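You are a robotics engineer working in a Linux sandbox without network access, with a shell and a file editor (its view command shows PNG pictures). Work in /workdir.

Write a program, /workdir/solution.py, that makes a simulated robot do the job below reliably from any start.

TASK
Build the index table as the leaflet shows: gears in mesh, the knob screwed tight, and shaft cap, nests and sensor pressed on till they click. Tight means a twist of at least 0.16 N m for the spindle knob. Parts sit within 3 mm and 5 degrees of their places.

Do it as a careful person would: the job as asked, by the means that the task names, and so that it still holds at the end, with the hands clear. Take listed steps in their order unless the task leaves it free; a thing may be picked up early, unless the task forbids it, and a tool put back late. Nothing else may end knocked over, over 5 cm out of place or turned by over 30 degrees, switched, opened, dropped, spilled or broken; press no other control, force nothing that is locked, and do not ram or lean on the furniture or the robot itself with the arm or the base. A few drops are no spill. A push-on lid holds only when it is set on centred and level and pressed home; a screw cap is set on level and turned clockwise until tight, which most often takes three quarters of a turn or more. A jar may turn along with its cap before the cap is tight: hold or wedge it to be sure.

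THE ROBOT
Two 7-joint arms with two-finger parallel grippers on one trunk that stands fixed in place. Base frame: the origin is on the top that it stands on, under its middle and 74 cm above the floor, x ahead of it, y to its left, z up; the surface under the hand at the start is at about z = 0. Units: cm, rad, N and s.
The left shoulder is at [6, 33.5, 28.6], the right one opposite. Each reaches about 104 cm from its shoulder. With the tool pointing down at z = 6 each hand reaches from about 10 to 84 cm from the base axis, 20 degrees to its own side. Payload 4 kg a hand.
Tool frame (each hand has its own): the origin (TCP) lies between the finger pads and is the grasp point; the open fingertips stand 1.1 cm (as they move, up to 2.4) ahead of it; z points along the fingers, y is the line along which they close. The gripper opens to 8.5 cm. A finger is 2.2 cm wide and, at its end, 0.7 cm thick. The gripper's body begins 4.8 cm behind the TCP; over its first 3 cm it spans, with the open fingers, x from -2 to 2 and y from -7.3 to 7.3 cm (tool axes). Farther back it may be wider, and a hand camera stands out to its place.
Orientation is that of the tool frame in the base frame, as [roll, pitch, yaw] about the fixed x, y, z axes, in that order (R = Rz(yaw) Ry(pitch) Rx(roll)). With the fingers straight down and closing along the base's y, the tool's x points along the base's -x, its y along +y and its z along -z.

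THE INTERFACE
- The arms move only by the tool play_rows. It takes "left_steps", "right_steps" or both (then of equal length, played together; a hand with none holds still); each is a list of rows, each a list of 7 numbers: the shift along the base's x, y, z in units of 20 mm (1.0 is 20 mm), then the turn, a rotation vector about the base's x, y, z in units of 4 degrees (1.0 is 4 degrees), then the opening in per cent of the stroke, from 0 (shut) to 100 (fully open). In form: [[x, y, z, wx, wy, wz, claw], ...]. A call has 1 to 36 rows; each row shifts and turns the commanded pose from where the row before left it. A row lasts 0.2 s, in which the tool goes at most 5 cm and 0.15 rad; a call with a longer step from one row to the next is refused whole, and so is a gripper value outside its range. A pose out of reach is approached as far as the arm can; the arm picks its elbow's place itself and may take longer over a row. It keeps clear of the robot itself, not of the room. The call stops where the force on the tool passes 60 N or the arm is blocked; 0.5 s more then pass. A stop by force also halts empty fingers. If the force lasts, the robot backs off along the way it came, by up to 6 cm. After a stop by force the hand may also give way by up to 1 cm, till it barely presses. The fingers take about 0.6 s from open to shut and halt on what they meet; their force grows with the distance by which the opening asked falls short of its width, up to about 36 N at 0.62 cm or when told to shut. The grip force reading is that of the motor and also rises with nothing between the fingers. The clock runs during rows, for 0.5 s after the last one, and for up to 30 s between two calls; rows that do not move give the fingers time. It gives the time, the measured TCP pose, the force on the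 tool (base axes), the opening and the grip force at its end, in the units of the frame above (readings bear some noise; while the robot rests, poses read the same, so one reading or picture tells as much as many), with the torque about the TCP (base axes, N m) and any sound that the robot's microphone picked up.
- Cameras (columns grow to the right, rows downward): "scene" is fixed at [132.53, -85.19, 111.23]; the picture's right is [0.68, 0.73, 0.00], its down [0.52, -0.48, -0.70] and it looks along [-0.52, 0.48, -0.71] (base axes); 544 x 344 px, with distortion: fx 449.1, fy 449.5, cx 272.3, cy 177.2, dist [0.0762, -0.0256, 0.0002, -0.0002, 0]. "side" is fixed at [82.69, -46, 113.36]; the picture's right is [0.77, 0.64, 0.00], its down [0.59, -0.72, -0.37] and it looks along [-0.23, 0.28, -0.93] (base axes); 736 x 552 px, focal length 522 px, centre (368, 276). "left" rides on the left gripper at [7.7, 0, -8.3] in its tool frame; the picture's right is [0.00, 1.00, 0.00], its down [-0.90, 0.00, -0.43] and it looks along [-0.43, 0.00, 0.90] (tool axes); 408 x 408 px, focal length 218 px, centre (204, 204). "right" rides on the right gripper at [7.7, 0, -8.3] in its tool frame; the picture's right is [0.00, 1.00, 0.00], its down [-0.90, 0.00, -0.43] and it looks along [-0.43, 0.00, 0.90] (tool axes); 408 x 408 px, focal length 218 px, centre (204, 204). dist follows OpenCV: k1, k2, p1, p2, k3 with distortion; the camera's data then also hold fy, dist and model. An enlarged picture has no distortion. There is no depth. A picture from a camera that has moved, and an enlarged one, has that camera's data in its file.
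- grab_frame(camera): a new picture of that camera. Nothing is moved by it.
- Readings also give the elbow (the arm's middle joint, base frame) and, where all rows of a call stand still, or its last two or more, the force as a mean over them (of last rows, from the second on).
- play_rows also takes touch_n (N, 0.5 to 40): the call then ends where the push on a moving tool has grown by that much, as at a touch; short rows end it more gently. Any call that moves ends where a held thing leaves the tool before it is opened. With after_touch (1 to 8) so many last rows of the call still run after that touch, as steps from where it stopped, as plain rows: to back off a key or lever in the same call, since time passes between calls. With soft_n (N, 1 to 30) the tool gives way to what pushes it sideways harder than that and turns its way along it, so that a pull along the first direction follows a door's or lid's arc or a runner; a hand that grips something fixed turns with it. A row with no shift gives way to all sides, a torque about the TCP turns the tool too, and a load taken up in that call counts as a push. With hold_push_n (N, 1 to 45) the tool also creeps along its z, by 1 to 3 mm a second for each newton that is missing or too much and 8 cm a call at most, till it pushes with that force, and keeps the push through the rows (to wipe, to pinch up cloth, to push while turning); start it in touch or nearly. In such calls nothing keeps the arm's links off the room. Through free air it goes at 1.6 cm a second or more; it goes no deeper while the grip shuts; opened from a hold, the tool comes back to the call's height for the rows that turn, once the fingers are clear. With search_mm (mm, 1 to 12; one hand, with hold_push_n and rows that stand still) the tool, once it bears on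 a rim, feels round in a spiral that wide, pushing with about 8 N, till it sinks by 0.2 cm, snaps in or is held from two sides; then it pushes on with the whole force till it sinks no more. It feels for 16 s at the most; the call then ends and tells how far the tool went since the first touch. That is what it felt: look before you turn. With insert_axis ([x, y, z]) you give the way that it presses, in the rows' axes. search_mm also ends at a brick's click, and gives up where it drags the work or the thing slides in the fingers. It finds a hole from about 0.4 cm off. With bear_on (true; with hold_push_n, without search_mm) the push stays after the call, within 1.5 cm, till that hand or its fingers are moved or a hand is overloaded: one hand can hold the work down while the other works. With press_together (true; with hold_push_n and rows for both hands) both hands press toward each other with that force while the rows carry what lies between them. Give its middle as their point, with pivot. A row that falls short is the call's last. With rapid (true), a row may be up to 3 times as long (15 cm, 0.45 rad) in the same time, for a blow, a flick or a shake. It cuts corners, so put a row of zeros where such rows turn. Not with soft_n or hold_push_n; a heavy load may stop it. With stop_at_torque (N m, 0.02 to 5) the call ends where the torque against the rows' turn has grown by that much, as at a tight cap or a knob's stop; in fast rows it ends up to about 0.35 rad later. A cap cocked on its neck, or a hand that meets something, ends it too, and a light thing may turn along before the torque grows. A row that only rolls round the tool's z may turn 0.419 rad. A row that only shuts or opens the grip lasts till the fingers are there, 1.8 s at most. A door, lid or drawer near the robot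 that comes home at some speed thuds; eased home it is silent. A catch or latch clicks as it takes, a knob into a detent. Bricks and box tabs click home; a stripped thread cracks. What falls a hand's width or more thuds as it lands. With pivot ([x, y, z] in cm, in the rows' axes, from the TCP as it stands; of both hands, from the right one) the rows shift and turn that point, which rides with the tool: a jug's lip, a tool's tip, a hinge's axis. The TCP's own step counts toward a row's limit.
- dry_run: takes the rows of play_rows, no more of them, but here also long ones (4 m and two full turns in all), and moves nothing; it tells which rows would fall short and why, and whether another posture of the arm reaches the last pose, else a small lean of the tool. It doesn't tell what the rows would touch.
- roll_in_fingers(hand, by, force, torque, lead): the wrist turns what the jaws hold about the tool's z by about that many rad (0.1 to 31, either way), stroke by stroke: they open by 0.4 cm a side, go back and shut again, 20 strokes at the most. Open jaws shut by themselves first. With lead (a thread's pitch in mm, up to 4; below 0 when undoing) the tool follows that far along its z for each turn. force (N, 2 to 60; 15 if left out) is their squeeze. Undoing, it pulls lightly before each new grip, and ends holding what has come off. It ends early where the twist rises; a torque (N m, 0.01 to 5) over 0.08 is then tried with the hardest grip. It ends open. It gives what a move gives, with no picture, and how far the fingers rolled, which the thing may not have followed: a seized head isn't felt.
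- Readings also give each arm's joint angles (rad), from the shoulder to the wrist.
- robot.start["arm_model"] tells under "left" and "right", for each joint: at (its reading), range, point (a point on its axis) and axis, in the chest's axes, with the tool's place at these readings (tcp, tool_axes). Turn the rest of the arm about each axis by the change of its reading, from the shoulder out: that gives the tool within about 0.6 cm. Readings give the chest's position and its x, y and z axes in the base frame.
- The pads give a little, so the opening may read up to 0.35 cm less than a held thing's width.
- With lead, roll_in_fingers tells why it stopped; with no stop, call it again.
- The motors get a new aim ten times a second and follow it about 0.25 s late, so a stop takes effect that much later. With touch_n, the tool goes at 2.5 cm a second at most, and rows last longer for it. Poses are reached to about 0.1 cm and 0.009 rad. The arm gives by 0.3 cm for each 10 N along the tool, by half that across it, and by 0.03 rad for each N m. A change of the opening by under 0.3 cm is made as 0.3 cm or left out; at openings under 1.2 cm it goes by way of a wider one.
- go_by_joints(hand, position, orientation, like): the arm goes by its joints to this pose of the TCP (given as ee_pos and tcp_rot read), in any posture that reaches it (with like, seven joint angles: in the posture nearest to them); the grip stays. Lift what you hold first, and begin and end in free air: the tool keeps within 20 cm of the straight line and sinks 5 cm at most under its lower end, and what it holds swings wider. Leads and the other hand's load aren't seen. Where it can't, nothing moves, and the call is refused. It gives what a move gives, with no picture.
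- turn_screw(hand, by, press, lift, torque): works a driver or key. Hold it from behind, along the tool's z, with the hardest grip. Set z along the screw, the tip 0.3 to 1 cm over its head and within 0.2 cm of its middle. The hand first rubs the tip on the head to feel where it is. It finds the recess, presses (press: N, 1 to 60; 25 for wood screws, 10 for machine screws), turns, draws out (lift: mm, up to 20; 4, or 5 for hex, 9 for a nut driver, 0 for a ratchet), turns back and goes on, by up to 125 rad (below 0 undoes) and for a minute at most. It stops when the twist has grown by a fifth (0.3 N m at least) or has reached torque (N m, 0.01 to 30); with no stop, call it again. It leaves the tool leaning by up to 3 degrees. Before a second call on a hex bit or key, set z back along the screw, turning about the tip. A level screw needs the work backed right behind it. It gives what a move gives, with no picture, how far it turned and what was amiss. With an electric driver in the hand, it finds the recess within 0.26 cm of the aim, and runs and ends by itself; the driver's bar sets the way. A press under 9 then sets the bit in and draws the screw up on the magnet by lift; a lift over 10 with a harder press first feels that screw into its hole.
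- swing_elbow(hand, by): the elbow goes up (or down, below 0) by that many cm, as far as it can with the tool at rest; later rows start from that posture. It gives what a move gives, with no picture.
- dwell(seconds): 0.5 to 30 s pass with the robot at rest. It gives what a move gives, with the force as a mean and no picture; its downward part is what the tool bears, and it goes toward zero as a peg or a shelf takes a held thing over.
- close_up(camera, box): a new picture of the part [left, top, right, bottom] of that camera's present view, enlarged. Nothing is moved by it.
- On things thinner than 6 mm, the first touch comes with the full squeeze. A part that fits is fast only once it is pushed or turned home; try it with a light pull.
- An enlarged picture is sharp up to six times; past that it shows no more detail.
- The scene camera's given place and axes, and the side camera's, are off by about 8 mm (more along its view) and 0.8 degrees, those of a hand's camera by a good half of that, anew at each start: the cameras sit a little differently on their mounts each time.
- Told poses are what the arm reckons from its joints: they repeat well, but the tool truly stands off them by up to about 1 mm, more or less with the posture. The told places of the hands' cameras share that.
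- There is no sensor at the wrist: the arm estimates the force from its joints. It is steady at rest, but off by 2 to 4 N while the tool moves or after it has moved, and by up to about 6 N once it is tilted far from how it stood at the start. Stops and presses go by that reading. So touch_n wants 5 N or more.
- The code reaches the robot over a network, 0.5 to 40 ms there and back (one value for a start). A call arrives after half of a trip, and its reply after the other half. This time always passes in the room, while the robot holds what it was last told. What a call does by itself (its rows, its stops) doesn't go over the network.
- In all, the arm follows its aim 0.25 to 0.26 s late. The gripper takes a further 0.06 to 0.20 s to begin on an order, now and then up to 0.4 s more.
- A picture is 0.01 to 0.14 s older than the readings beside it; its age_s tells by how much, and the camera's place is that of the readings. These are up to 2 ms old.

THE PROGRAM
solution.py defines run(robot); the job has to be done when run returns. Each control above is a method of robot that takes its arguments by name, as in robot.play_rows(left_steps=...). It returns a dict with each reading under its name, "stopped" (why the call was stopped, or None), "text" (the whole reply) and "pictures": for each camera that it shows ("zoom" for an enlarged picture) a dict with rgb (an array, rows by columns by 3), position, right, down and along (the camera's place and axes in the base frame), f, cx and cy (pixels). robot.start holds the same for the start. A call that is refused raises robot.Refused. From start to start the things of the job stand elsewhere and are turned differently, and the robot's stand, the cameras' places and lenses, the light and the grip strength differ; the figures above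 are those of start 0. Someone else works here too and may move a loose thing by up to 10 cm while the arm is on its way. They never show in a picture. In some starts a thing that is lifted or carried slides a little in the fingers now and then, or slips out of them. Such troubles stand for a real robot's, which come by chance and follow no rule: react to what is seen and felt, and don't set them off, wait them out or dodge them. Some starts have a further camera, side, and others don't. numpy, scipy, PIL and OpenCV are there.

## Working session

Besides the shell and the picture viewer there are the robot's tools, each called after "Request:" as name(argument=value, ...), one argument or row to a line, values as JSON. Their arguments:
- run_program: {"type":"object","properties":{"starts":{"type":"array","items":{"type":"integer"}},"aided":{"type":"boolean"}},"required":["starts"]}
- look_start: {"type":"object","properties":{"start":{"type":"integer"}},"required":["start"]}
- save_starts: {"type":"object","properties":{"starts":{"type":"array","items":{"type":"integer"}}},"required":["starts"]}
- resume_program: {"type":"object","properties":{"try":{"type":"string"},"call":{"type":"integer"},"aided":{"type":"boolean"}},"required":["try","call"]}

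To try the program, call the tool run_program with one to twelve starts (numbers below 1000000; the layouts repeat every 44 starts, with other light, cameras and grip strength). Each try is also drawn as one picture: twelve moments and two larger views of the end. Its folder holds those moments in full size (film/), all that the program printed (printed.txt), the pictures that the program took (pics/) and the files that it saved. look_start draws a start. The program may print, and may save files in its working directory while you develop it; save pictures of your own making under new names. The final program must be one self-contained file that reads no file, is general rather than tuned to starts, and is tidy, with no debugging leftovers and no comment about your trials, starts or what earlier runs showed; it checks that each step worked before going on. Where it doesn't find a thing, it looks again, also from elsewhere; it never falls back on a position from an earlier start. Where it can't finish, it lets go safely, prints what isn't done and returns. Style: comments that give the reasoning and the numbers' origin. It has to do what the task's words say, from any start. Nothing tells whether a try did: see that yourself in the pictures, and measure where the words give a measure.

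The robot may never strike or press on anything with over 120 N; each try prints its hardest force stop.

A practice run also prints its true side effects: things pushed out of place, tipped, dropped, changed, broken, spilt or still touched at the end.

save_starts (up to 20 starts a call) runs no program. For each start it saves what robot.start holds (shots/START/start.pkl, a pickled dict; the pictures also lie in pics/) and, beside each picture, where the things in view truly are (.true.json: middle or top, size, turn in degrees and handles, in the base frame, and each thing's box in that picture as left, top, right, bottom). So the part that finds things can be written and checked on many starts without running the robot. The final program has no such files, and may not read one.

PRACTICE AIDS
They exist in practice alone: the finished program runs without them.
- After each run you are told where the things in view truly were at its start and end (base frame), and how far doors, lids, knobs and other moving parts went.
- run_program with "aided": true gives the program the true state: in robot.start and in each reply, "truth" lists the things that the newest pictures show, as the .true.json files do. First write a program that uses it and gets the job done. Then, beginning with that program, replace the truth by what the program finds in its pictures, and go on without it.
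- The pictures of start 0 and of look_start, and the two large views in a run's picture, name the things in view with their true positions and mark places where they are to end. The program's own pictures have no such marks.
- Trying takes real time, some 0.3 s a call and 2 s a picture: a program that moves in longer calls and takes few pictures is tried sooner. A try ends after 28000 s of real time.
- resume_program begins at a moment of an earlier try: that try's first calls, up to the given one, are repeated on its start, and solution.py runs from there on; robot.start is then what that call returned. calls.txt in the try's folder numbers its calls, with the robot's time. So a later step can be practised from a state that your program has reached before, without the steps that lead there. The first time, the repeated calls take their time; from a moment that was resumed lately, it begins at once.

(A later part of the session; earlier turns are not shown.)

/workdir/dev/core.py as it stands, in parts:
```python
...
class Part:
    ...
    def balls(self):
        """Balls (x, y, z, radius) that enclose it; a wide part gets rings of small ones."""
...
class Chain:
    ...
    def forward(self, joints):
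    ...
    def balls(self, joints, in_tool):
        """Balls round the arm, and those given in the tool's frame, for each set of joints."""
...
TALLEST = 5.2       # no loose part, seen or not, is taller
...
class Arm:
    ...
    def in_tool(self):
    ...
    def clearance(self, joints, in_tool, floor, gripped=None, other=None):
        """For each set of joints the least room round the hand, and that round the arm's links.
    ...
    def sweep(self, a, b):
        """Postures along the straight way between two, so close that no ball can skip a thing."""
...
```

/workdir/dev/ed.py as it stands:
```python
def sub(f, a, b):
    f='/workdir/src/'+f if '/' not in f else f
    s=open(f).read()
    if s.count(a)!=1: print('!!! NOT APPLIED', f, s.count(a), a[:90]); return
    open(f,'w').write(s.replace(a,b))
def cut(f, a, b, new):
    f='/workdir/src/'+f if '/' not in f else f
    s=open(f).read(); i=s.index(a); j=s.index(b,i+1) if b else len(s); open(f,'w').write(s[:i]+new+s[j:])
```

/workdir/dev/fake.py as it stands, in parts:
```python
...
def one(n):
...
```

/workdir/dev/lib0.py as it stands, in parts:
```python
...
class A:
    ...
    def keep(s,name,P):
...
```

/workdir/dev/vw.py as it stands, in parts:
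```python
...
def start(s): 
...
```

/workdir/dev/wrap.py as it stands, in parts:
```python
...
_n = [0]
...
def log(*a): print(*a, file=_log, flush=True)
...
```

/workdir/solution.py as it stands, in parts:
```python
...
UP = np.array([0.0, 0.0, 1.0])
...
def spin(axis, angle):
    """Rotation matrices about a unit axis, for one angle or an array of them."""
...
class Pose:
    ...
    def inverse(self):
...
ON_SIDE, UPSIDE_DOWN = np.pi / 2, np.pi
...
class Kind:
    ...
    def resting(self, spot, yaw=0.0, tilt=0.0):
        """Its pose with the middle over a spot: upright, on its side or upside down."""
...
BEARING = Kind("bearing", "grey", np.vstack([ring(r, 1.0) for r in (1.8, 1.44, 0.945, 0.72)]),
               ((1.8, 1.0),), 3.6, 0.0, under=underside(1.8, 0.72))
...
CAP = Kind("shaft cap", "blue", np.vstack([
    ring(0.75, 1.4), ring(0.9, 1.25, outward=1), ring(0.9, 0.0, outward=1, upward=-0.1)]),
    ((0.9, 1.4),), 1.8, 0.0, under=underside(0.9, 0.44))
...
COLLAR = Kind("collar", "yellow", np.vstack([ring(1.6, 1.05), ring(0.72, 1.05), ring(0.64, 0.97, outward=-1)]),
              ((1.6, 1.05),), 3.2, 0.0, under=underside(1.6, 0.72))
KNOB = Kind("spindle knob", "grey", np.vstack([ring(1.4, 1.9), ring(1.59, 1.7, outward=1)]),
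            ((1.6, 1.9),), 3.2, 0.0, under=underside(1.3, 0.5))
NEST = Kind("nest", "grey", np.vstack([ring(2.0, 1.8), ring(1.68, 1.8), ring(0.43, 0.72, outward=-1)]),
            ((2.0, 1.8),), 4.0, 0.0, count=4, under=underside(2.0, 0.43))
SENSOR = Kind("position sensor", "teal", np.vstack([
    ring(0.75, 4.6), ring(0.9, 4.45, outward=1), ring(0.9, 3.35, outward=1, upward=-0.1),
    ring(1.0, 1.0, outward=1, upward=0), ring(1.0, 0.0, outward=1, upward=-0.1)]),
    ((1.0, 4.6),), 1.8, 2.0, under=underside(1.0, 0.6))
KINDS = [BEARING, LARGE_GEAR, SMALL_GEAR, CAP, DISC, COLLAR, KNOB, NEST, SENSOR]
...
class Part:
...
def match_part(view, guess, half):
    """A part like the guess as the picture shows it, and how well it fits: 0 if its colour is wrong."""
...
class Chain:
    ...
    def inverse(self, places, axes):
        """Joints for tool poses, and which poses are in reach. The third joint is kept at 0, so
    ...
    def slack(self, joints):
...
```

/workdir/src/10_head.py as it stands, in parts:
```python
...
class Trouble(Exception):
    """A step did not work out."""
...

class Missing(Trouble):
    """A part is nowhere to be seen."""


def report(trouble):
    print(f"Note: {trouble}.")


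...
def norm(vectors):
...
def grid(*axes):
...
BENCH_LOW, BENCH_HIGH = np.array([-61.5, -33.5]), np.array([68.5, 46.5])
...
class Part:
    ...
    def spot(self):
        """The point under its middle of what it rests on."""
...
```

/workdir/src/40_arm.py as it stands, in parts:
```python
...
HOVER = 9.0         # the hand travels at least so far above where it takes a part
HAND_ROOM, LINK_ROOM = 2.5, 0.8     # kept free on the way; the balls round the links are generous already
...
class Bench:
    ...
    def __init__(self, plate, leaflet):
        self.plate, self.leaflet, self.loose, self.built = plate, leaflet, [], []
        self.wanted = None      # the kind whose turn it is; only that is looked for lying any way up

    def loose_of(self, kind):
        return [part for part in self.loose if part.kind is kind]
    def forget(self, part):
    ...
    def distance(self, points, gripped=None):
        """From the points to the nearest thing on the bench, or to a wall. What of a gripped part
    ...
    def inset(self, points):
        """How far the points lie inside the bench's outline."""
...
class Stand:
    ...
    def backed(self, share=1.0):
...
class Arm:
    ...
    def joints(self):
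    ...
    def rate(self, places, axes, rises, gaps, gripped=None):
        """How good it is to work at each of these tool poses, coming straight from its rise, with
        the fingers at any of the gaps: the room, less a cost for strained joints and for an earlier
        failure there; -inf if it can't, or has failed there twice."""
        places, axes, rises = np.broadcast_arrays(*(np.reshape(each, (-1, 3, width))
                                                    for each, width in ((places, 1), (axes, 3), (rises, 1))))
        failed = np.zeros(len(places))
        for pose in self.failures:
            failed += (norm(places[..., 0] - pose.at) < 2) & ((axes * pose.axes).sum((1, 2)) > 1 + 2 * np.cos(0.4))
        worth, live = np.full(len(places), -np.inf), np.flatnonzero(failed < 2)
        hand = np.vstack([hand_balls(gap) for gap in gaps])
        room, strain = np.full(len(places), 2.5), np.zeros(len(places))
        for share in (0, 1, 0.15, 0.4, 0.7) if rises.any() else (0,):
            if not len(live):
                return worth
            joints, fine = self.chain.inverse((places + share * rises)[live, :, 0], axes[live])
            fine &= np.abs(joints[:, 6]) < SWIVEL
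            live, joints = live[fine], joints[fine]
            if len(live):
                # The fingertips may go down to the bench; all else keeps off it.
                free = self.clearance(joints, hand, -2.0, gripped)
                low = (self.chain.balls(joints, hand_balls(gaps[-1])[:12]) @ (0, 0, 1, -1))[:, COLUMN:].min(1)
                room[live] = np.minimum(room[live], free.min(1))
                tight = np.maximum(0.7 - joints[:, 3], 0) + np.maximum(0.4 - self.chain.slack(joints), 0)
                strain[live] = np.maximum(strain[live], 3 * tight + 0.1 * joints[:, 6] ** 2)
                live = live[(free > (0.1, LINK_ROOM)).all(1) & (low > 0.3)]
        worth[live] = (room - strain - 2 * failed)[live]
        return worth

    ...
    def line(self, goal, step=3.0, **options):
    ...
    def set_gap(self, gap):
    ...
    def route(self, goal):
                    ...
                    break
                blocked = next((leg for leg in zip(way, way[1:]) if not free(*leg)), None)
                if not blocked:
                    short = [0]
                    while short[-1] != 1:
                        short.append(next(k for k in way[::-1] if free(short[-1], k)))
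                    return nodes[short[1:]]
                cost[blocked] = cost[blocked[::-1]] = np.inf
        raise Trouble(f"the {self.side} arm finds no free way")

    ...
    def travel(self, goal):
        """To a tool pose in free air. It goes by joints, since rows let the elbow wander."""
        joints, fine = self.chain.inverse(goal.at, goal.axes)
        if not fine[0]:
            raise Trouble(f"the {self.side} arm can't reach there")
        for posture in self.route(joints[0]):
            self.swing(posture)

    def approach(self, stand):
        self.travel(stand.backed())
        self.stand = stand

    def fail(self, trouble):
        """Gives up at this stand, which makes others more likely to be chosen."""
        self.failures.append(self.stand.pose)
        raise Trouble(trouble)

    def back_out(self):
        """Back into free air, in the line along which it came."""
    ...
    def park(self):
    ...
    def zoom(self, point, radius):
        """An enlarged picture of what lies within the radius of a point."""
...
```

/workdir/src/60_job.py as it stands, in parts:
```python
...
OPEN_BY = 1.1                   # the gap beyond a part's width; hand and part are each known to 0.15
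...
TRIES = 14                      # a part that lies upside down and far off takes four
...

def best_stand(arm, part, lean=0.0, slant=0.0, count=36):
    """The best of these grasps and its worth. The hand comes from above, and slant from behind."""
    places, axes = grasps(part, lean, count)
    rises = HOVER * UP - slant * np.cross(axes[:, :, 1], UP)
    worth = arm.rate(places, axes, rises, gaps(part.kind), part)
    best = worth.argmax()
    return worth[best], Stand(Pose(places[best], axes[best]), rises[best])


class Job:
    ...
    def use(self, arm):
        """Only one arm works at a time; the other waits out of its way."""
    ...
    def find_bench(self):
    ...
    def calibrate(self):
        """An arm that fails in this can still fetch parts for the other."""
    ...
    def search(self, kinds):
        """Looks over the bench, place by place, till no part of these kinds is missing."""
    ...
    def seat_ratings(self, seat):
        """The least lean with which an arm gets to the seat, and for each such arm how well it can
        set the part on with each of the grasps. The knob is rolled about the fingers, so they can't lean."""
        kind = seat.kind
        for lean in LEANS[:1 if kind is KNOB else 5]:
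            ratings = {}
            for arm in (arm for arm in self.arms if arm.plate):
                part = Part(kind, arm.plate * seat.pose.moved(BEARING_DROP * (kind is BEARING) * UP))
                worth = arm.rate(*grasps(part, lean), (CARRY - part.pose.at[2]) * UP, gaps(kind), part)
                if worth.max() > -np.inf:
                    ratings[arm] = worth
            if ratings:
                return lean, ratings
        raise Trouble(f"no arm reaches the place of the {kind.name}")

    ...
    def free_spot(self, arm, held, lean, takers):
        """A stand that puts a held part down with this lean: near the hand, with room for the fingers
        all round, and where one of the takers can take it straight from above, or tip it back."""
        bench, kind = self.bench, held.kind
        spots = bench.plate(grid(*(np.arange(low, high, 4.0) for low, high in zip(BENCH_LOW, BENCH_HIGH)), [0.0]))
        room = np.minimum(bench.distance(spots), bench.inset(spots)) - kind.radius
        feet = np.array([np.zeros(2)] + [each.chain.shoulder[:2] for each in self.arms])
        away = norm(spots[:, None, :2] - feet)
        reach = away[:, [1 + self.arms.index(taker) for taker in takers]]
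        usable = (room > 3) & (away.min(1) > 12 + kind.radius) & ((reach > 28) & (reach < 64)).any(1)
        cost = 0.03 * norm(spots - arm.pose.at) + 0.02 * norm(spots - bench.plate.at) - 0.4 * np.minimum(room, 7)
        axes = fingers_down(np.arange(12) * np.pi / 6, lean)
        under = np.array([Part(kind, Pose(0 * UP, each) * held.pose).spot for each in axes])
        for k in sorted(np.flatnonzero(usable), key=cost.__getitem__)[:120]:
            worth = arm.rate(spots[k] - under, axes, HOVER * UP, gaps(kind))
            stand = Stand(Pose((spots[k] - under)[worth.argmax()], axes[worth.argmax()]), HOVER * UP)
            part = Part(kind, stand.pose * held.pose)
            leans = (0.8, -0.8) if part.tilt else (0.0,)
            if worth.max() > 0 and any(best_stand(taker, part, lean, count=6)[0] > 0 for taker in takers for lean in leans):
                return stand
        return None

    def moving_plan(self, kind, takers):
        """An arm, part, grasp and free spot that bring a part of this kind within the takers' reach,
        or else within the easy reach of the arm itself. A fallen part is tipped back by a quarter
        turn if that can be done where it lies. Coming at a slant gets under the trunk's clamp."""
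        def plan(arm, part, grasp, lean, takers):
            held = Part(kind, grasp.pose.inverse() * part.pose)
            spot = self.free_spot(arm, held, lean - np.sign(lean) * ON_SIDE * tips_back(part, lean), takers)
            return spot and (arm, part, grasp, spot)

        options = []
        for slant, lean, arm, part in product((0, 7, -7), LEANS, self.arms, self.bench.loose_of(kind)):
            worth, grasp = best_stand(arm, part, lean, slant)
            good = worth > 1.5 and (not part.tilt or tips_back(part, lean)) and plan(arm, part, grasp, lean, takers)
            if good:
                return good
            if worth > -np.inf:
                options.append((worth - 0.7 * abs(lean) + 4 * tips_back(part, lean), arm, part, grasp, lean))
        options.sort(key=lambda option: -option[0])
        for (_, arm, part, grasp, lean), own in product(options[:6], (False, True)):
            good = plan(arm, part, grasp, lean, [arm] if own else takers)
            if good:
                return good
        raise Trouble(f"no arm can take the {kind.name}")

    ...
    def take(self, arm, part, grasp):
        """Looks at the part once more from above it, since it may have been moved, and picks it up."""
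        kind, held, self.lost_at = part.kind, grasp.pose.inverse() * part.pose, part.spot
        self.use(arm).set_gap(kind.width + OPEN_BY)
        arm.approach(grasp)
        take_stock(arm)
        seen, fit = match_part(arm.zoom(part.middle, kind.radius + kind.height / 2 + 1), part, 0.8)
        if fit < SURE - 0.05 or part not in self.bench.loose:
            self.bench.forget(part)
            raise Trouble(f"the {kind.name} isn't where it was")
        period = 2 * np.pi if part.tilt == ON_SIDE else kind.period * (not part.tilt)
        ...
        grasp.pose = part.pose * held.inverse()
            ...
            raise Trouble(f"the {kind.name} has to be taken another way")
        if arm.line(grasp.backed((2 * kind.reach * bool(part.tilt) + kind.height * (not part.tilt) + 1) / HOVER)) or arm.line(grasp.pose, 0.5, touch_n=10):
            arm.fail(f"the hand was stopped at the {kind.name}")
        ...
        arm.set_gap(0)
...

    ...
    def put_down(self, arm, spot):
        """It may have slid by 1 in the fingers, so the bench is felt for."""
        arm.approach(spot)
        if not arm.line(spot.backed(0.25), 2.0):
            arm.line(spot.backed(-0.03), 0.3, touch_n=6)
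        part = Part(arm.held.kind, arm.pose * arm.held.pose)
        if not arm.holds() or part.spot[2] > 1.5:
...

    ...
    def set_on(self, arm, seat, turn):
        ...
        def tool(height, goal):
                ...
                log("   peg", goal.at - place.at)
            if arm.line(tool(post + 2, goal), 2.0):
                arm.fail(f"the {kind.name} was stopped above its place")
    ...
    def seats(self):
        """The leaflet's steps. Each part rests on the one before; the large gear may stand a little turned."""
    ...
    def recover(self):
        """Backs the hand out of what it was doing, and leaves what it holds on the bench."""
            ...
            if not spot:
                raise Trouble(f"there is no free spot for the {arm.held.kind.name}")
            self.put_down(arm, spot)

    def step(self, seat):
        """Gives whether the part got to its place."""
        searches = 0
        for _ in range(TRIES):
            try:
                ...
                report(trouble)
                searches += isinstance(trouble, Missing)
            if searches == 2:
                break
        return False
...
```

```bash
cd /workdir; PYTHONPATH=dev python - <<'EOF'
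from ed import *
sub('10_head.py','''class Missing(Trouble):
    """A part is nowhere to be seen."""
''','''class Missing(Trouble):
    """A part is nowhere to be seen."""


class Cramped(Trouble):
    """No hand gets to a place with the room that it is to keep."""
''')
f='40_arm.py'
sub(f,'''only that is looked for lying any way up
''','''only that is looked for lying any way up
        self.squeeze = 0.0      # by how much the hand may cut into the balls round it, which are up to 0.6 too wide
''')
sub(f,"live = live[(free > (0.1, LINK_ROOM)).all(1) & (low > 0.3)]","live = live[(free + self.bench.squeeze > (0.1, LINK_ROOM)).all(1) & (low > 0.3)]")
sub(f,'''        self.travel(stand.backed())
        self.stand = stand
''','''        try:
            self.travel(stand.backed())
        except Cramped:
            self.failures += [stand.pose] * 2
            raise
        self.stand = stand
''')
sub(f,'''raise Trouble(f"the {self.side} arm finds no free way")''','''raise Cramped(f"the {self.side} arm finds no free way")''')
sub(f,'''raise Trouble(f"the {self.side} arm can't reach there")''','''raise Cramped(f"the {self.side} arm can't reach there")''')
f='60_job.py'
sub(f,'''raise Trouble(f"no arm reaches the place''','''raise Cramped(f"no arm reaches the place''')
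sub(f,'''raise Trouble(f"no arm can take the''','''raise Cramped(f"no arm can take the''')
sub(f,'''raise Trouble(f"there is no free spot''','''raise Cramped(f"there is no free spot''')
sub(f,'''        spots = bench.plate(grid(*(np.arange(low, high, 4.0) for low, high in zip(BENCH_LOW, BENCH_HIGH)), [0.0]))
        room = np.minimum(bench.distance(spots), bench.inset(spots)) - kind.radius
''','''        spots = bench.plate(grid(*(np.arange(low, high, 3.0) for low, high in zip(BENCH_LOW, BENCH_HIGH)), [0.0]))
        room = np.minimum(bench.distance(spots), bench.inset(spots)) - max(kind.radius + 1.5, kind.reach + 1, 5)
        for pose in arm.failures:
            room[norm(spots - pose.at) < 12] = 0
''')
sub(f,"usable = (room > 3) &","usable = (room > 0) &")
sub(f,"0.4 * np.minimum(room, 7)","0.4 * np.minimum(room, 4)")
sub(f,"[:120]:","[:150]:")
sub(f,'''        if arm.line(grasp.backed((2 * kind.reach * bool(part.tilt) + kind.height * (not part.tilt) + 1) / HOVER)) or arm.line(grasp.pose, 0.5, touch_n=10):''','''        if arm.line(grasp.pose, 0.5, touch_n=10):''')
sub(f,'''        if not arm.line(spot.backed(0.25), 2.0):
            arm.line(spot.backed(-0.03), 0.3, touch_n=6)
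''','''        if not arm.line(spot.backed(0.25), 0.5, touch_n=10):
            arm.line(spot.backed(-0.03), 0.25, touch_n=6)
''')
sub(f,"if arm.line(tool(post + 2, goal), 2.0):","if arm.line(tool(post + 2, goal), 0.5, touch_n=12):")
sub(f,"def best_stand(arm, part, lean=0.0, slant=0.0, count=36):","def best_stand(arm, part, lean=0.0, slant=0.0, count=48):")
sub(f,'''        searches = 0
        for _ in range(TRIES):''','''        searches = self.bench.squeeze = 0
        for _ in range(TRIES):''')
sub(f,'''                searches += isinstance(trouble, Missing)
''','''                searches += isinstance(trouble, Missing)
                self.bench.squeeze = min(self.bench.squeeze + 0.3 * isinstance(trouble, Cramped), 0.9)
''')
EOF
dev/build.sh; cd dev; (OMP_NUM_THREADS=1 python fake.py 0 19 25 40 > f0.txt 2>&1 & TILT=1 OMP_NUM_THREADS=1 python fake.py 1 4 9 12 > f1.txt 2>&1; wait); cat f0.txt f1.txt | cut -c1-260;  (TILT=2 OMP_NUM_THREADS=1 python fake.py 2 6 17 > f0.txt 2>&1 & TILT=1 OMP_NUM_THREADS=1 python fake.py 21 34 38 > f1.txt 2>&1; wait); cat f0.txt f1.txt | cut -c1-260
```

```text
0 12 sim 455 legs 52 cpu 8 moved 4 []
19 12 sim 449 legs 54 cpu 4 moved 3 []
25 12 sim 672 legs 88 cpu 15 moved 6 []
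40 12 sim 619 legs 89 cpu 12 moved 8 ['no arm can take the nest']
1 12 sim 765 legs 94 cpu 15 moved 12 ['line out of reach']
4 12 sim 746 legs 98 cpu 23 moved 13 []
9 12 sim 762 legs 96 cpu 19 moved 12 []
not done: nest
12 10 sim 548 legs 67 cpu 11 moved 7 ['line out of reach', 'no arm can take the nest']
not done: spindle knob
2 6 sim 409 legs 57 cpu 32 moved 5 ['FATAL there is no free spot for the spindle knob', 'the right arm finds no free way', 'there is no free spot for the spindle knob']
6 12 sim 891 legs 117 cpu 19 moved 17 []
17 12 sim 881 legs 124 cpu 60 moved 17 ['the left arm finds no free way']
21 12 sim 696 legs 97 cpu 43 moved 10 ['the left arm finds no free way']
not done: nest
34 10 sim 596 legs 78 cpu 17 moved 8 ['no arm can take the nest']
not done: shaft cap
38 3 sim 240 legs 36 cpu 7 moved 3 ['no arm can take the shaft cap']
```

```bash
cd /workdir/dev; cat > w5.py <<'EOF'
import sys; A=sys.argv[1:]; sys.argv=sys.argv[:1]
from fake import *
old=Arm.route; C=[0]
def route(s,goal):
    try: return old(s,goal)
    except Trouble:
        ends=np.array([s.joints,goal]); print(s.side,np.round(ends,2).tolist(),s.chain.forward(ends)[0].tolist(),s.clearance(ends,s.in_tool(),TALLEST,other=s.other.balls()).tolist(),s.held and s.held.kind.name, s.other.pose.at)
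        print(np.round(s.clearance(s.sweep(*ends),s.in_tool(),TALLEST,other=s.other.balls()),1).T[:,::3]); C[0]+=1
        if C[0]>=1: C[0]=0; raise KeyError
        raise
Arm.route=route
for n in A:
    try: one(int(n))
    except KeyError: pass
EOF
(TILT=2 OMP_NUM_THREADS=1 python w5.py 2 17 > f0.txt & TILT=1 OMP_NUM_THREADS=1 python w5.py 21 > f1.txt; wait); cat f0.txt f1.txt | sed -E 's/([0-9]\.[0-9]{2})[0-9]+/\1/g'; python map.py 2 17 21 >/dev/null
```

```text
right [[1.33, 0.6, 0.0, 1.84, -0.79, 0.48, -1.67], [2.95, 0.84, 0.0, 2.44, -1.31, -1.12, -0.15]] [[9.13, 21.95, 11.80], [-20.50, -0.43, 11.23]] [[2.57, 11.66], [3.53, 11.83]] spindle knob [16.9 61.  24. ]
[[ 2.6  1.8  1.2  0.3 -0.5 -1.2 -2.  -2.6 -3.2 -3.8 -4.3 -4.7 -5.1 -5.4
  -5.6 -5.6 -5.7 -5.6 -5.4 -5.  -4.6 -4.1 -3.5 -2.7 -1.9 -0.9  0.2  1.4
   2.6]
 [11.7 10.5  9.8  8.4  6.1  3.8  1.6 -0.6 -2.6 -4.4 -6.1 -7.3 -6.4 -4.7
  -2.8 -1.5 -0.7  0.3  1.2  2.3  3.6  5.   6.5  8.1  9.8 11.5 13.2 12.9
  12.3]]
left [[-0.52, 0.79, 0.0, 1.43, 0.24, 1.36, 0.42], [2.85, 0.84, 0.0, 2.4, -1.23, -1.12, -0.1]] [[39.48, 60.10, 11.98], [-21.21, -2.54, 11.19]] [[3.60, 8.53], [2.50, 13.22]] nest [ -0.8 -62.2  24. ]
[[ 3.6  2.5  1.4  0.4 -0.6 -1.5 -2.3 -3.1 -3.8 -4.5 -5.1 -5.6 -6.1 -6.6
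  -7.  -7.4 -7.8 -8.1 -8.4 -8.6 -8.9 -9.1 -9.2 -9.4 -9.5 -9.6 -9.7 -9.7
  -9.7 -9.7 -9.6 -9.5 -9.4 -9.2 -9.  -8.7 -8.4 -8.  -7.5 -7.  -6.4 -5.7
  -5.  -4.2 -3.3 -2.3 -1.2 -0.1  1.2  2.5]
 [ 8.5 10.  11.7 13.6 15.8 18.1 20.6 23.3 23.7 23.  21.3 19.8 18.5 17.4
  16.6 15.9 15.4 15.2 15.1 15.2 15.6 16.1 16.8 17.6 17.2 15.1 13.3 10.9
   8.3  5.7  3.1  0.5 -2.  -4.4 -6.5 -7.5 -6.6 -5.2 -4.7 -3.7 -2.8 -1.3
   0.4  2.3  4.3  6.4  8.5 10.6 12.8 13.2]]
left [[-1.2, 0.07, 0.0, 2.03, -0.0, 1.05, 0.0], [2.51, 0.57, 0.0, 2.38, 0.54, 0.96, 0.14]] [[16.87, 60.98, 23.99], [5.09, 16.26, 11.65]] [[16.47, 24.37], [4.19, 8.59]] None [ -0.8 -62.2  24. ]
[[16.5 15.8 15.2 14.6 14.  13.4 12.9 12.3 11.8 11.3 10.8 10.4  9.9  9.5
   9.1  8.7  8.3  8.   7.6  7.3  7.   6.7  6.4  6.2  6.   5.7  5.5  5.3
   5.2  4.5  3.   2.1  0.7 -0.7 -1.2 -0.7  0.6  2.4  4.2  4.2  4.2]
 [24.4 24.2 23.9 23.7 23.5 23.2 23.  22.8 22.5 22.3 22.1 21.8 21.5 21.2
  21.  20.7 20.4 20.2 19.9 19.6 19.3 19.1 18.8 18.5 18.2 17.1 14.2 11.4
   8.5  5.6  2.8  0.1 -2.2 -3.9 -4.3 -3.2 -1.1  1.3  3.9  6.6  8.6]]
```

View /workdir/dev/a.png

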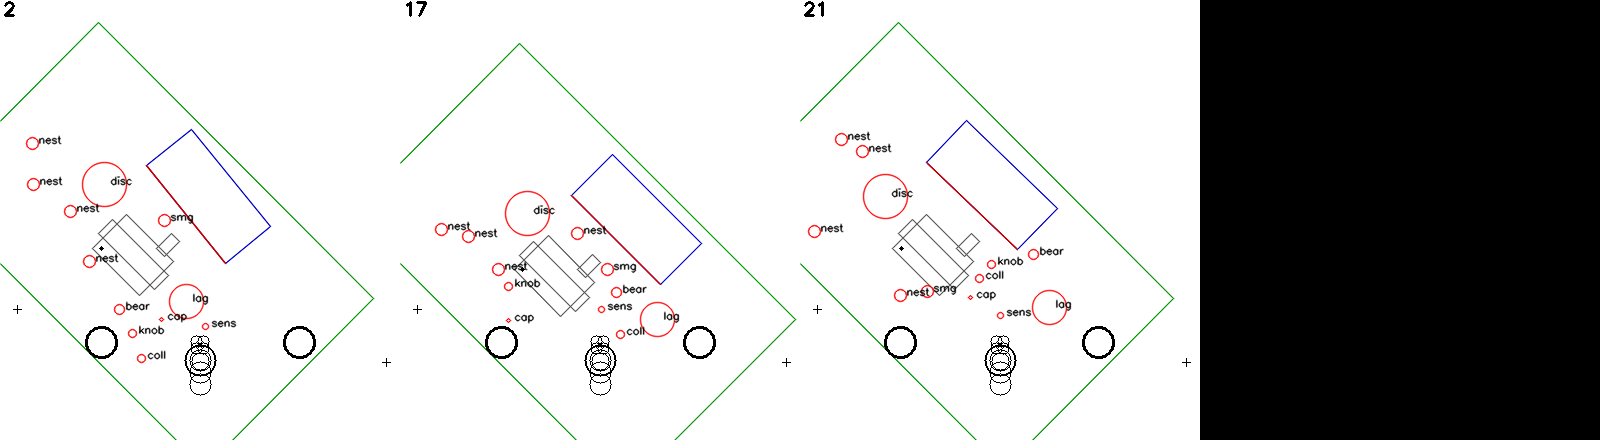

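```bash
cd /workdir; PYTHONPATH=dev python - <<'EOF'
from ed import *
sub('40_arm.py','''                tight = np.maximum(0.7 - joints[:, 3], 0) + np.maximum(0.4 - self.chain.slack(joints), 0)
''','''                # Strained are a straight elbow, a joint near its end, and an arm swung round behind the trunk.
                tight = np.maximum([0.7 - joints[:, 3], 0.4 - self.chain.slack(joints), np.abs(joints[:, 0]) - 1.9], 0).sum(0)
''')
sub('60_job.py','''            leans = (0.8, -0.8) if part.tilt else (0.0,)
            if worth.max() > 0 and any(best_stand(taker, part, lean, count=6)[0] > 0 for taker in takers for lean in leans):
''','''            onward = product(self.arms, (0.8, -0.8)) if part.tilt else product(takers, [0.0])
            if worth.max() > 0 and any(best_stand(taker, part, lean, count=6)[0] > 0 for taker, lean in onward):
''')
EOF
cat > dev/x5.py <<'EOF'


# ======== dev: upsets some parts first, then does the job
_tips_back = tips_back
def upset(job, kind, flip):
    global tips_back
    def plan(part, foot_side):
        best = (-np.inf, None)
        for lean, arm in product((0.8, -0.8, 0.64, -0.96), job.arms):
            q = Part(kind, part.pose * Pose(kind.height * UP, spin((0, 1, 0), np.pi))) if foot_side else part
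            job.bench.loose = [p for p in job.bench.loose if p is not part]
            w, g = best_stand(arm, q, lean); job.bench.loose.append(part)
            if w > best[0]: best = (w, (arm, g, lean))
        if best[0] < 0.3: return None
        arm, g, lean = best[1]; held = Part(kind, g.pose.inverse() * part.pose)
        spot = job.free_spot(arm, held, lean - np.sign(lean) * ON_SIDE, [arm])
        return spot and (arm, g, spot)
    def move(part, arm, g, spot):
        job.use(arm).set_gap(kind.width + OPEN_BY); arm.approach(g)
        seen, fit = match_part(arm.zoom(part.middle, kind.reach + 1), part, 0.8)
        log('UPSET look #%d' % _n[0], kind.name, round(part.tilt, 1), 'fit %.2f' % fit, seen.spot - part.spot, seen.pose.yaw - part.pose.yaw)
        if fit > .5:
            held = g.pose.inverse() * part.pose; part.pose = kind.resting(seen.spot, seen.pose.yaw if part.tilt else part.pose.yaw, part.tilt); g.pose = part.pose * held.inverse()
        arm.line(g.pose, 0.5, touch_n=10); job.bench.forget(part); arm.set_gap(0)
        arm.held = Part(kind, arm.pose.inverse() * part.pose); arm.held.pose.at[1] = 0
        log('   gap', arm.gap); arm.back_out(); job.put_down(arm, spot); part = job.bench.loose[-1]
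        seen, fit = match_part(arm.zoom(part.middle, kind.reach + 1), part, 0.8)
        log('UPSET after #%d' % _n[0], kind.name, round(part.tilt, 1), 'fit %.2f' % fit, seen.spot - part.spot, seen.pose.yaw - part.pose.yaw)
        if fit > .5: part.pose = seen.pose
        return part
    tips_back = lambda part, lean: abs(lean) > 0.6
    try:
        for part in job.bench.loose_of(kind):
            p = plan(part, False)
            if p: break
        else: return log('UPSET impossible', kind.name)
        part = move(part, *p)
        p = flip and plan(part, True)
        if p: part = move(part, *p)
        return part
    except Trouble as t: log('UPSET trouble', t); job.recover()
    finally: tips_back = _tips_back
def build(self):
    self.find_bench(); self.calibrate(); self.search(KINDS)
    flip = int(self.link.robot.start['left_ee_pos'][0] * 100) % 2
    log('FLIP', flip)
    parts = [upset(self, k, f) for k, f in ((CAP, flip), (KNOB, 1 - flip), (NEST, flip), (SENSOR, 0), ([COLLAR, BEARING][flip], 1))]
    for seat in self.seats():
        for p in parts:
            if p and p.kind is seat.kind and p in self.bench.loose: self.bench.forget(p); self.lost_at = p.spot
        if not self.step(seat): log('NOT DONE', seat.kind.name); break
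    self.recover(); self.active.park()
Job.build = build
EOF
dev/build.sh dev/wrap.py dev/x5.py; python -c "import ast;ast.parse(open('solution.py').read())"
```

```text
(no output)
```

Request:
run_program(
  starts=[1,3,8,26],
)

```text
start 1: the program ran to its end; ended at 1138 s after 523 calls; force stops 0; side effects: none; picture: runs/014_start1/film.png
truly, at the start (base frame, cm): bearing middle [14.1, 20.9, 0.5], turned 117.0 degrees; large gear middle [45.4, -15.5, 2.6], turned -131.0 degrees; small gear middle [34.0, 4.1, 0.7], turned -132.0 degrees; index disc middle [39.0, 46.3, 1.2], turned -98.0 degrees; collar middle [46.3, -2.2, 0.5], turned 142.0 degrees; shaft cap middle [24.3, -20.3, 0.7], turned 30.0 degrees; spindle knob middle [9.5, 14.4, 1.0], turned -27.0 degrees; position sensor middle [27.3, -26.7, 2.3], turned 132.0 degrees; workpiece nest middle [17.8, 36.5, 0.9], turned 179.0 degrees; workpiece nest middle [10.6, 55.4, 0.9], turned -9.0 degrees; workpiece nest middle [43.6, 67.8, 0.9], turned 59.0 degrees; workpiece nest middle [19.3, 61.2, 0.9], turned 72.0 degrees; leaflet middle [61.6, 21.1, 13.3], turned -90.0 degrees
truly, at the end (base frame, cm): bearing middle [29.0, 22.0, 3.5], turned -173.0 degrees; large gear middle [29.1, 22.0, 6.6], turned -92.0 degrees; small gear middle [29.0, 14.6, 4.5], turned -139.0 degrees; index disc middle [29.1, 22.0, 8.2], turned 178.0 degrees; collar middle [29.1, 22.0, 9.8], turned -167.0 degrees; shaft cap middle [29.0, 14.7, 6.0], turned 119.0 degrees; spindle knob middle [29.0, 22.0, 11.5], turned 5.0 degrees; position sensor middle [23.0, 29.5, 5.9], turned 178.0 degrees; workpiece nest middle [23.8, 22.2, 8.7], turned 103.0 degrees; workpiece nest middle [29.3, 27.3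, 8.7], turned -120.0 degrees; workpiece nest middle [28.9, 16.7, 8.7], turned -34.0 degrees; workpiece nest middle [34.4, 21.8, 8.7], turned -20.0 degrees
real 1419 cpu 74 rss 216

start 3: the program ran to its end; ended at 1207 s after 510 calls; force stops 0; side effects: none; picture: runs/014_start3/film.png
truly, at the start (base frame, cm): bearing middle [38.0, 0.9, 0.5], turned -138.0 degrees; large gear middle [31.6, -15.4, 2.6], turned 165.0 degrees; small gear middle [43.1, -9.8, 0.7], turned 47.0 degrees; index disc middle [49.3, 54.2, 1.2], turned -1.0 degrees; collar middle [44.8, 9.6, 0.5], turned 68.0 degrees; shaft cap middle [20.9, 5.6, 0.7], turned -52.0 degrees; spindle knob middle [10.6, 3.7, 1.0], turned 168.0 degrees; position sensor middle [15.5, -2.3, 2.3], turned -141.0 degrees; workpiece nest middle [29.0, 42.8, 0.9], turned -103.0 degrees; workpiece nest middle [26.0, 64.9, 0.9], turned 149.0 degrees; workpiece nest middle [43.6, 21.9, 0.9], turned -98.0 degrees; workpiece nest middle [9.4, 49.2, 0.9], turned -117.0 degrees; leaflet middle [61.9, 12.4, 13.3], turned -89.0 degrees
truly, at the end (base frame, cm): bearing middle [29.0, 22.0, 3.5], turned -11.0 degrees; large gear middle [29.0, 22.0, 6.6], turned 180.0 degrees; small gear middle [29.0, 14.6, 4.5], turned 113.0 degrees; index disc middle [29.1, 22.0, 8.2], turned -90.0 degrees; collar middle [29.1, 22.0, 9.8], turned 98.0 degrees; shaft cap middle [29.0, 14.7, 6.0], turned -99.0 degrees; spindle knob middle [29.0, 22.0, 11.5], turned -141.0 degrees; position sensor middle [23.0, 29.5, 5.9], turned -29.0 degrees; workpiece nest middle [23.8, 22.1, 8.7], turned -169.0 degrees; workpiece nest middle [29.0, 16.7, 8.7], turned 42.0 degrees; workpiece nest middle [34.4, 22.0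, 8.7], turned -176.0 degrees; workpiece nest middle [29.1, 27.3, 8.7], turned 143.0 degrees
real 1483 cpu 87 rss 216

start 8: the program ran to its end; ended at 388 s after 196 calls; force stops 0; side effects: none; picture: runs/014_start8/film.png
truly, at the start (base frame, cm): bearing middle [20.0, -23.6, 0.5], turned 108.0 degrees; large gear middle [42.2, -14.8, 2.6], turned 17.0 degrees; small gear middle [7.1, 5.3, 0.7], turned -86.0 degrees; index disc middle [38.8, 43.7, 1.2], turned -85.0 degrees; collar middle [30.8, -15.2, 0.5], turned -24.0 degrees; shaft cap middle [36.6, -2.0, 0.7], turned -86.0 degrees; spindle knob middle [44.3, 24.6, 1.0], turned -34.0 degrees; position sensor middle [21.7, -7.3, 2.3], turned 139.0 degrees; workpiece nest middle [26.1, 2.8, 0.9], turned -56.0 degrees; workpiece nest middle [20.5, 57.8, 0.9], turned 80.0 degrees; workpiece nest middle [23.6, 39.9, 0.9], turned 163.0 degrees; workpiece nest middle [19.3, 69.2, 0.9], turned -140.0 degrees; leaflet middle [59.8, 19.8, 13.3], turned -90.0 degrees
truly, at the end (base frame, cm): bearing middle [58.7, -15.6, 1.8], turned 90.0 degrees; large gear middle [42.2, -14.8, 2.6], turned 17.0 degrees; small gear middle [7.1, 5.3, 0.7], turned -86.0 degrees; index disc middle [38.8, 43.7, 1.2], turned -85.0 degrees; collar middle [30.8, -15.2, 0.5], turned -24.0 degrees; shaft cap middle [10.5, -15.4, 0.9], turned -30.0 degrees; spindle knob middle [34.9, -3.4, 1.6], turned 180.0 degrees; position sensor middle [49.4, -27.8, 0.9], turned 60.0 degrees; workpiece nest middle [26.1, 2.8, 0.9], turned -56.0 degrees; workpiece nest middle [20.5, 57.8, 0.9], turned 80.0 degrees; workpiece nest middle [43.8, 3.1, 2.0], turned 96.0 degrees; workpiece nest middle [19.3, 69.2, 0.9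], turned -140.0 degrees
real 474 cpu 58 rss 217

start 26: the program ran to its end; ended at 786 s after 380 calls; force stops 2, the hardest at 72 N; side effects: none; picture: runs/014_start26/film.png
truly, at the start (base frame, cm): bearing middle [42.9, 8.1, 0.5], turned 79.0 degrees; large gear middle [38.4, -14.5, 2.6], turned 48.0 degrees; small gear middle [8.7, 22.5, 0.7], turned -60.0 degrees; index disc middle [36.2, 42.6, 1.2], turned -117.0 degrees; collar middle [35.2, 2.8, 0.5], turned 133.0 degrees; shaft cap middle [25.9, -23.5, 0.7], turned 105.0 degrees; spindle knob middle [15.4, -18.9, 1.0], turned -73.0 degrees; position sensor middle [23.8, -6.6, 2.3], turned -70.0 degrees; workpiece nest middle [16.7, 15.8, 0.9], turned -76.0 degrees; workpiece nest middle [15.8, 43.5, 0.9], turned 69.0 degrees; workpiece nest middle [18.1, 63.4, 0.9], turned -94.0 degrees; workpiece nest middle [32.9, 63.6, 0.9], turned -112.0 degrees; leaflet middle [60.4, 14.8, 13.3], turned -86.0 degrees
truly, at the end (base frame, cm): bearing middle [29.0, 22.0, 3.5], turned 59.0 degrees; large gear middle [29.1, 22.0, 6.6], turned 90.0 degrees; small gear middle [29.0, 14.6, 4.5], turned 12.0 degrees; index disc middle [29.1, 21.9, 8.2], turned -180.0 degrees; collar middle [29.0, 21.9, 9.8], turned 164.0 degrees; shaft cap middle [29.0, 14.7, 6.0], turned -177.0 degrees; spindle knob middle [49.8, -27.4, 1.6], turned -120.0 degrees; position sensor middle [55.7, -36.4, 0.9], turned -59.0 degrees; workpiece nest middle [16.7, 15.8, 0.9], turned -76.0 degrees; workpiece nest middle [15.8, 43.5, 0.9], turned 69.0 degrees; workpiece nest middle [18.1, 63.4, 0.9], turned -94.0 degrees; workpiece nest middle [52.4, 50.5, 0.9], turned 27.0 degrees
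real 921 cpu 71 rss 216
```

```bash
cd /workdir; for n in 1 3 8 26; do echo == $n; grep -E "UPSET|TROUBLE|FLIP|NOT DONE|   gap|peg|back |heard: [^s]|passed|60 N" runs/014_start$n/dev.txt | sed -E 's/ +/ /g' | cut -c1-130 | head -48; done
```

```text
== 1
FLIP 0
UPSET look #48 shaft cap 0.0 fit 0.98 [-0.17 0.08 -0. ] 2.666903369782031e-11
 gap 1.76
UPSET after #59 shaft cap 1.6 fit 0.91 [-0.09 -0.07 0. ] -0.04564432924336126
UPSET look #64 spindle knob 0.0 fit 0.74 [-0.03 0.02 -0. ] 4.013390164459824e-10
 gap 0.0
UPSET trouble the spindle knob didn't get down to the bench
UPSET look #80 nest 0.0 fit 0.92 [-0.07 0.03 0. ] -2.3125712621587794e-11
 gap 3.96
 #84 t=171.5 go_by_joints {'hand': 'left'} heard: thud | stopped (left hand): the held thing left the tool; the commanded pose is 
UPSET trouble the left arm was stopped on its way: stopped (left hand): the held thing left the tool; the commanded pose is now th
UPSET look #90 position sensor 0.0 fit 0.81 [-0.19 0.12 0. ] -6.684874893960487e-11
 gap 1.81
UPSET after #101 position sensor 1.6 fit 0.66 [-0.03 -0.18 -0. ] -0.006345909791392046
UPSET look #105 collar 0.0 fit 0.99 [-0.09 0.06 0. ] -1.2737203203414563e-10
 gap 3.21
UPSET after #117 collar 1.6 fit 0.95 [ 0.08 0.06 -0. ] 0.001465790873488082
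 TROUBLE the large gear has to be taken another way
 TROUBLE the left hand was stopped on its way up
 TROUBLE the right arm was stopped on its way: stopped (right hand): the held thing left the tool; the commanded pose is now the m
 #277 t=536.2 go_by_joints {'hand': 'right'} heard: thud | stopped (right hand): the held thing left the tool; the commanded pose 
 TROUBLE the right arm was stopped on its way: stopped (right hand): the held thing left the tool; the commanded pose is now the m
 peg [ 0.13 0.04 -0. ]
 back [ 0.1 -1.5 15.6]
 peg [ 0.12 0.06 -0. ]
 back [1.1 0.6 8.7]
 peg [-0.05 -0.01 0. ]
 peg [ 0.03 -0.05 -0. ]
 peg [ 0.07 -0.04 0. ]
 TROUBLE the nest can't be set on as it is held
 peg [ 0.04 -0.06 -0. ]
 back [ 2.8 3.8 11.5]
 peg [ 0.01 0.04 -0. ]
 back [-0.5 1.7 18.5]
== 3
FLIP 1
UPSET look #49 shaft cap 0.0 fit 0.96 [ 0.08 -0. 0. ] 8.301981473506888e-12
 gap 1.75
UPSET after #61 shaft cap 1.6 fit 0.63 [0.06 0.19 0. ] -0.011460687583987994
UPSET look #65 spindle knob 0.0 fit 0.86 [ 0.02 -0.09 -0. ] -2.1307831095521853e-10
 gap 3.15
UPSET after #76 spindle knob 1.6 fit 0.59 [-0.06 -0.08 0. ] -0.0069208329032290905
UPSET look #81 nest 0.0 fit 0.91 [ 0.03 -0.03 0. ] -1.2424403187927817e-09
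 gap 3.92
UPSET after #93 nest 1.6 fit 0.86 [-0.13 0.07 0. ] 0.010947359872055973
UPSET look #98 position sensor 0.0 fit 0.75 [-0.03 0.03 0. ] -7.716684197191776e-11
 gap 1.8
UPSET after #108 position sensor 1.6 fit 0.73 [-0.05 -0.01 -0. ] 0.0008330502846702892
UPSET look #112 bearing 0.0 fit 0.91 [-0.12 -0.21 0. ] -2.447703075512399e-10
 gap 3.6
UPSET after #124 bearing 1.6 fit 0.80 [ 0.1 -0.18 0. ] -0.009736776976885686
 TROUBLE the bearing isn't where it was
 TROUBLE the bearing isn't where it was
 peg [ 0.03 -0. 0. ]
 back [1.4 2.1 9.6]
 peg [0.03 0.22 0. ]
 back [ 0.4 5.4 16.9]
 peg [-0.28 0.04 0. ]
 back [-2.8 -1.9 10.6]
 peg [-0.06 -0.15 0. ]
 back [-2.9 -3.2 18.3]
== 8
FLIP 1
UPSET look #61 shaft cap 0.0 fit 0.88 [-0.07 0.08 -0. ] 1.3365223276379445e-10
 gap 1.76
UPSET after #73 shaft cap 1.6 fit 0.93 [ 0.01 0.03 -0. ] -0.0017263758497783055
UPSET look #78 spindle knob 0.0 fit 0.87 [-0.04 -0.07 -0. ] -4.7109935582803465e-11
 gap 3.16
UPSET after #89 spindle knob 1.6 fit 0.45 [ 0.4 -0. -0. ] -0.0024910271967972797
UPSET look #94 nest 0.0 fit 0.97 [-0.02 0.03 0. ] 2.1191081355549412e-10
 gap 3.97
UPSET after #105 nest 1.6 fit 0.26 [ 0.74 0.65 -0. ] 0.018537210909292057
UPSET look #110 position sensor 0.0 fit 0.85 [-0.11 -0.11 0. ] -4.626460975407221e-11
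 gap 1.81
UPSET after #120 position sensor 1.6 fit 0.54 [-0.15 -0.18 -0. ] -0.007184876519218175
UPSET look #125 bearing 0.0 fit 0.84 [-0.2 -0.02 0. ] 1.0902249301835398e-09
 gap 3.51
UPSET after #136 bearing 1.6 fit 0.00 [-0. 0.14 -0. ] -6.273327734776662
 TROUBLE the bearing isn't where it was
 TROUBLE the bearing isn't where it was
 TROUBLE no arm can take the bearing
 TROUBLE no arm can take the bearing
 TROUBLE no arm can take the bearing
 TROUBLE no arm can take the bearing
 TROUBLE no arm can take the bearing
 TROUBLE no arm can take the bearing
 TROUBLE no arm can take the bearing
 TROUBLE no arm can take the bearing
 TROUBLE no arm can take the bearing
 TROUBLE no arm can take the bearing
 TROUBLE no arm can take the bearing
 TROUBLE no arm can take the bearing
NOT DONE bearing
== 26
FLIP 1
UPSET look #49 shaft cap 0.0 fit 0.98 [-0.15 0.12 -0. ] 1.8388327362413156e-11
 gap 1.76
UPSET after #59 shaft cap 1.6 fit 0.60 [0.14 0.15 0. ] 0.0021586356745122437
UPSET look #64 shaft cap 1.6 fit 0.69 [ 0.09 -0.05 -0. ] -0.0009311001735139435
 gap 1.63
UPSET after #76 shaft cap 3.1 fit 0.93 [0.05 0. 0. ] 3.276667825957702e-11
UPSET look #80 spindle knob 0.0 fit 0.85 [-0.08 -0.03 0. ] -5.326930620483139e-11
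 gap 3.14
UPSET after #91 spindle knob 1.6 fit 0.61 [ 0.07 0.05 -0. ] -0.00025969480766852016
UPSET look #95 nest 0.0 fit 0.91 [-0.03 -0.03 0. ] 1.672574767815617e-10
 gap 3.97
UPSET after #106 nest 1.6 fit 0.82 [0.1 0.16 0. ] 0.0035417872438716635
UPSET look #111 nest 1.6 fit 0.58 [0.03 0.02 0. ] -0.0006976056301395417
 gap 3.9
UPSET after #123 nest 3.1 fit 0.92 [0.11 0.1 0. ] -2.3859136888404464e-10
UPSET look #127 position sensor 0.0 fit 0.78 [-0.14 0.04 -0. ] -2.1442757413854898e-11
 gap 1.79
UPSET after #139 position sensor 1.6 fit 0.73 [-0.02 0.04 -0. ] 0.016121946648568475
UPSET look #143 bearing 0.0 fit 0.97 [-0.04 -0.02 -0. ] -2.52810795845913e-10
 gap 3.58
UPSET after #156 bearing 1.6 fit 0.86 [ 0.05 -0.37 0. ] 0.009378755279375817
UPSET look #160 bearing 1.6 fit 0.78 [0.02 0.04 0. ] 0.005001781039549069
 gap 3.49
UPSET after #170 bearing 3.1 fit 0.98 [0.07 0.14 0. ] -7.702505300244411e-12
 #264 t=580.7 go_by_joints {'hand': 'left'} stops so far: 1, the hardest at 72 N | stopped (left hand): the force on the tool pass
 TROUBLE the left arm was stopped on its way: stopped (left hand): the force on the tool passed its limit at 72 N (the readings ar
 #265 t=581.7 play_rows {} stops so far: 2, the hardest at 72 N | stopped in row 1 (left hand): the force on the tool passed its l
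 TROUBLE the shaft cap sits askew in the fingers
 TROUBLE no arm can take the spindle knob
 TROUBLE no arm can take the spindle knob
 TROUBLE no arm can take the spindle knob
 TROUBLE no arm can take the spindle knob
 TROUBLE no arm can take the spindle knob
 TROUBLE no arm can take the spindle knob
 TROUBLE no arm can take the spindle knob
 TROUBLE no arm can take the spindle knob
 TROUBLE no arm can take the spindle knob
 TROUBLE no arm can take the spindle knob
 TROUBLE no arm can take the spindle knob
 TROUBLE no arm can take the spindle knob
 TROUBLE no arm can take the spindle knob
 TROUBLE no arm can take the spindle knob
NOT DONE spindle knob
```

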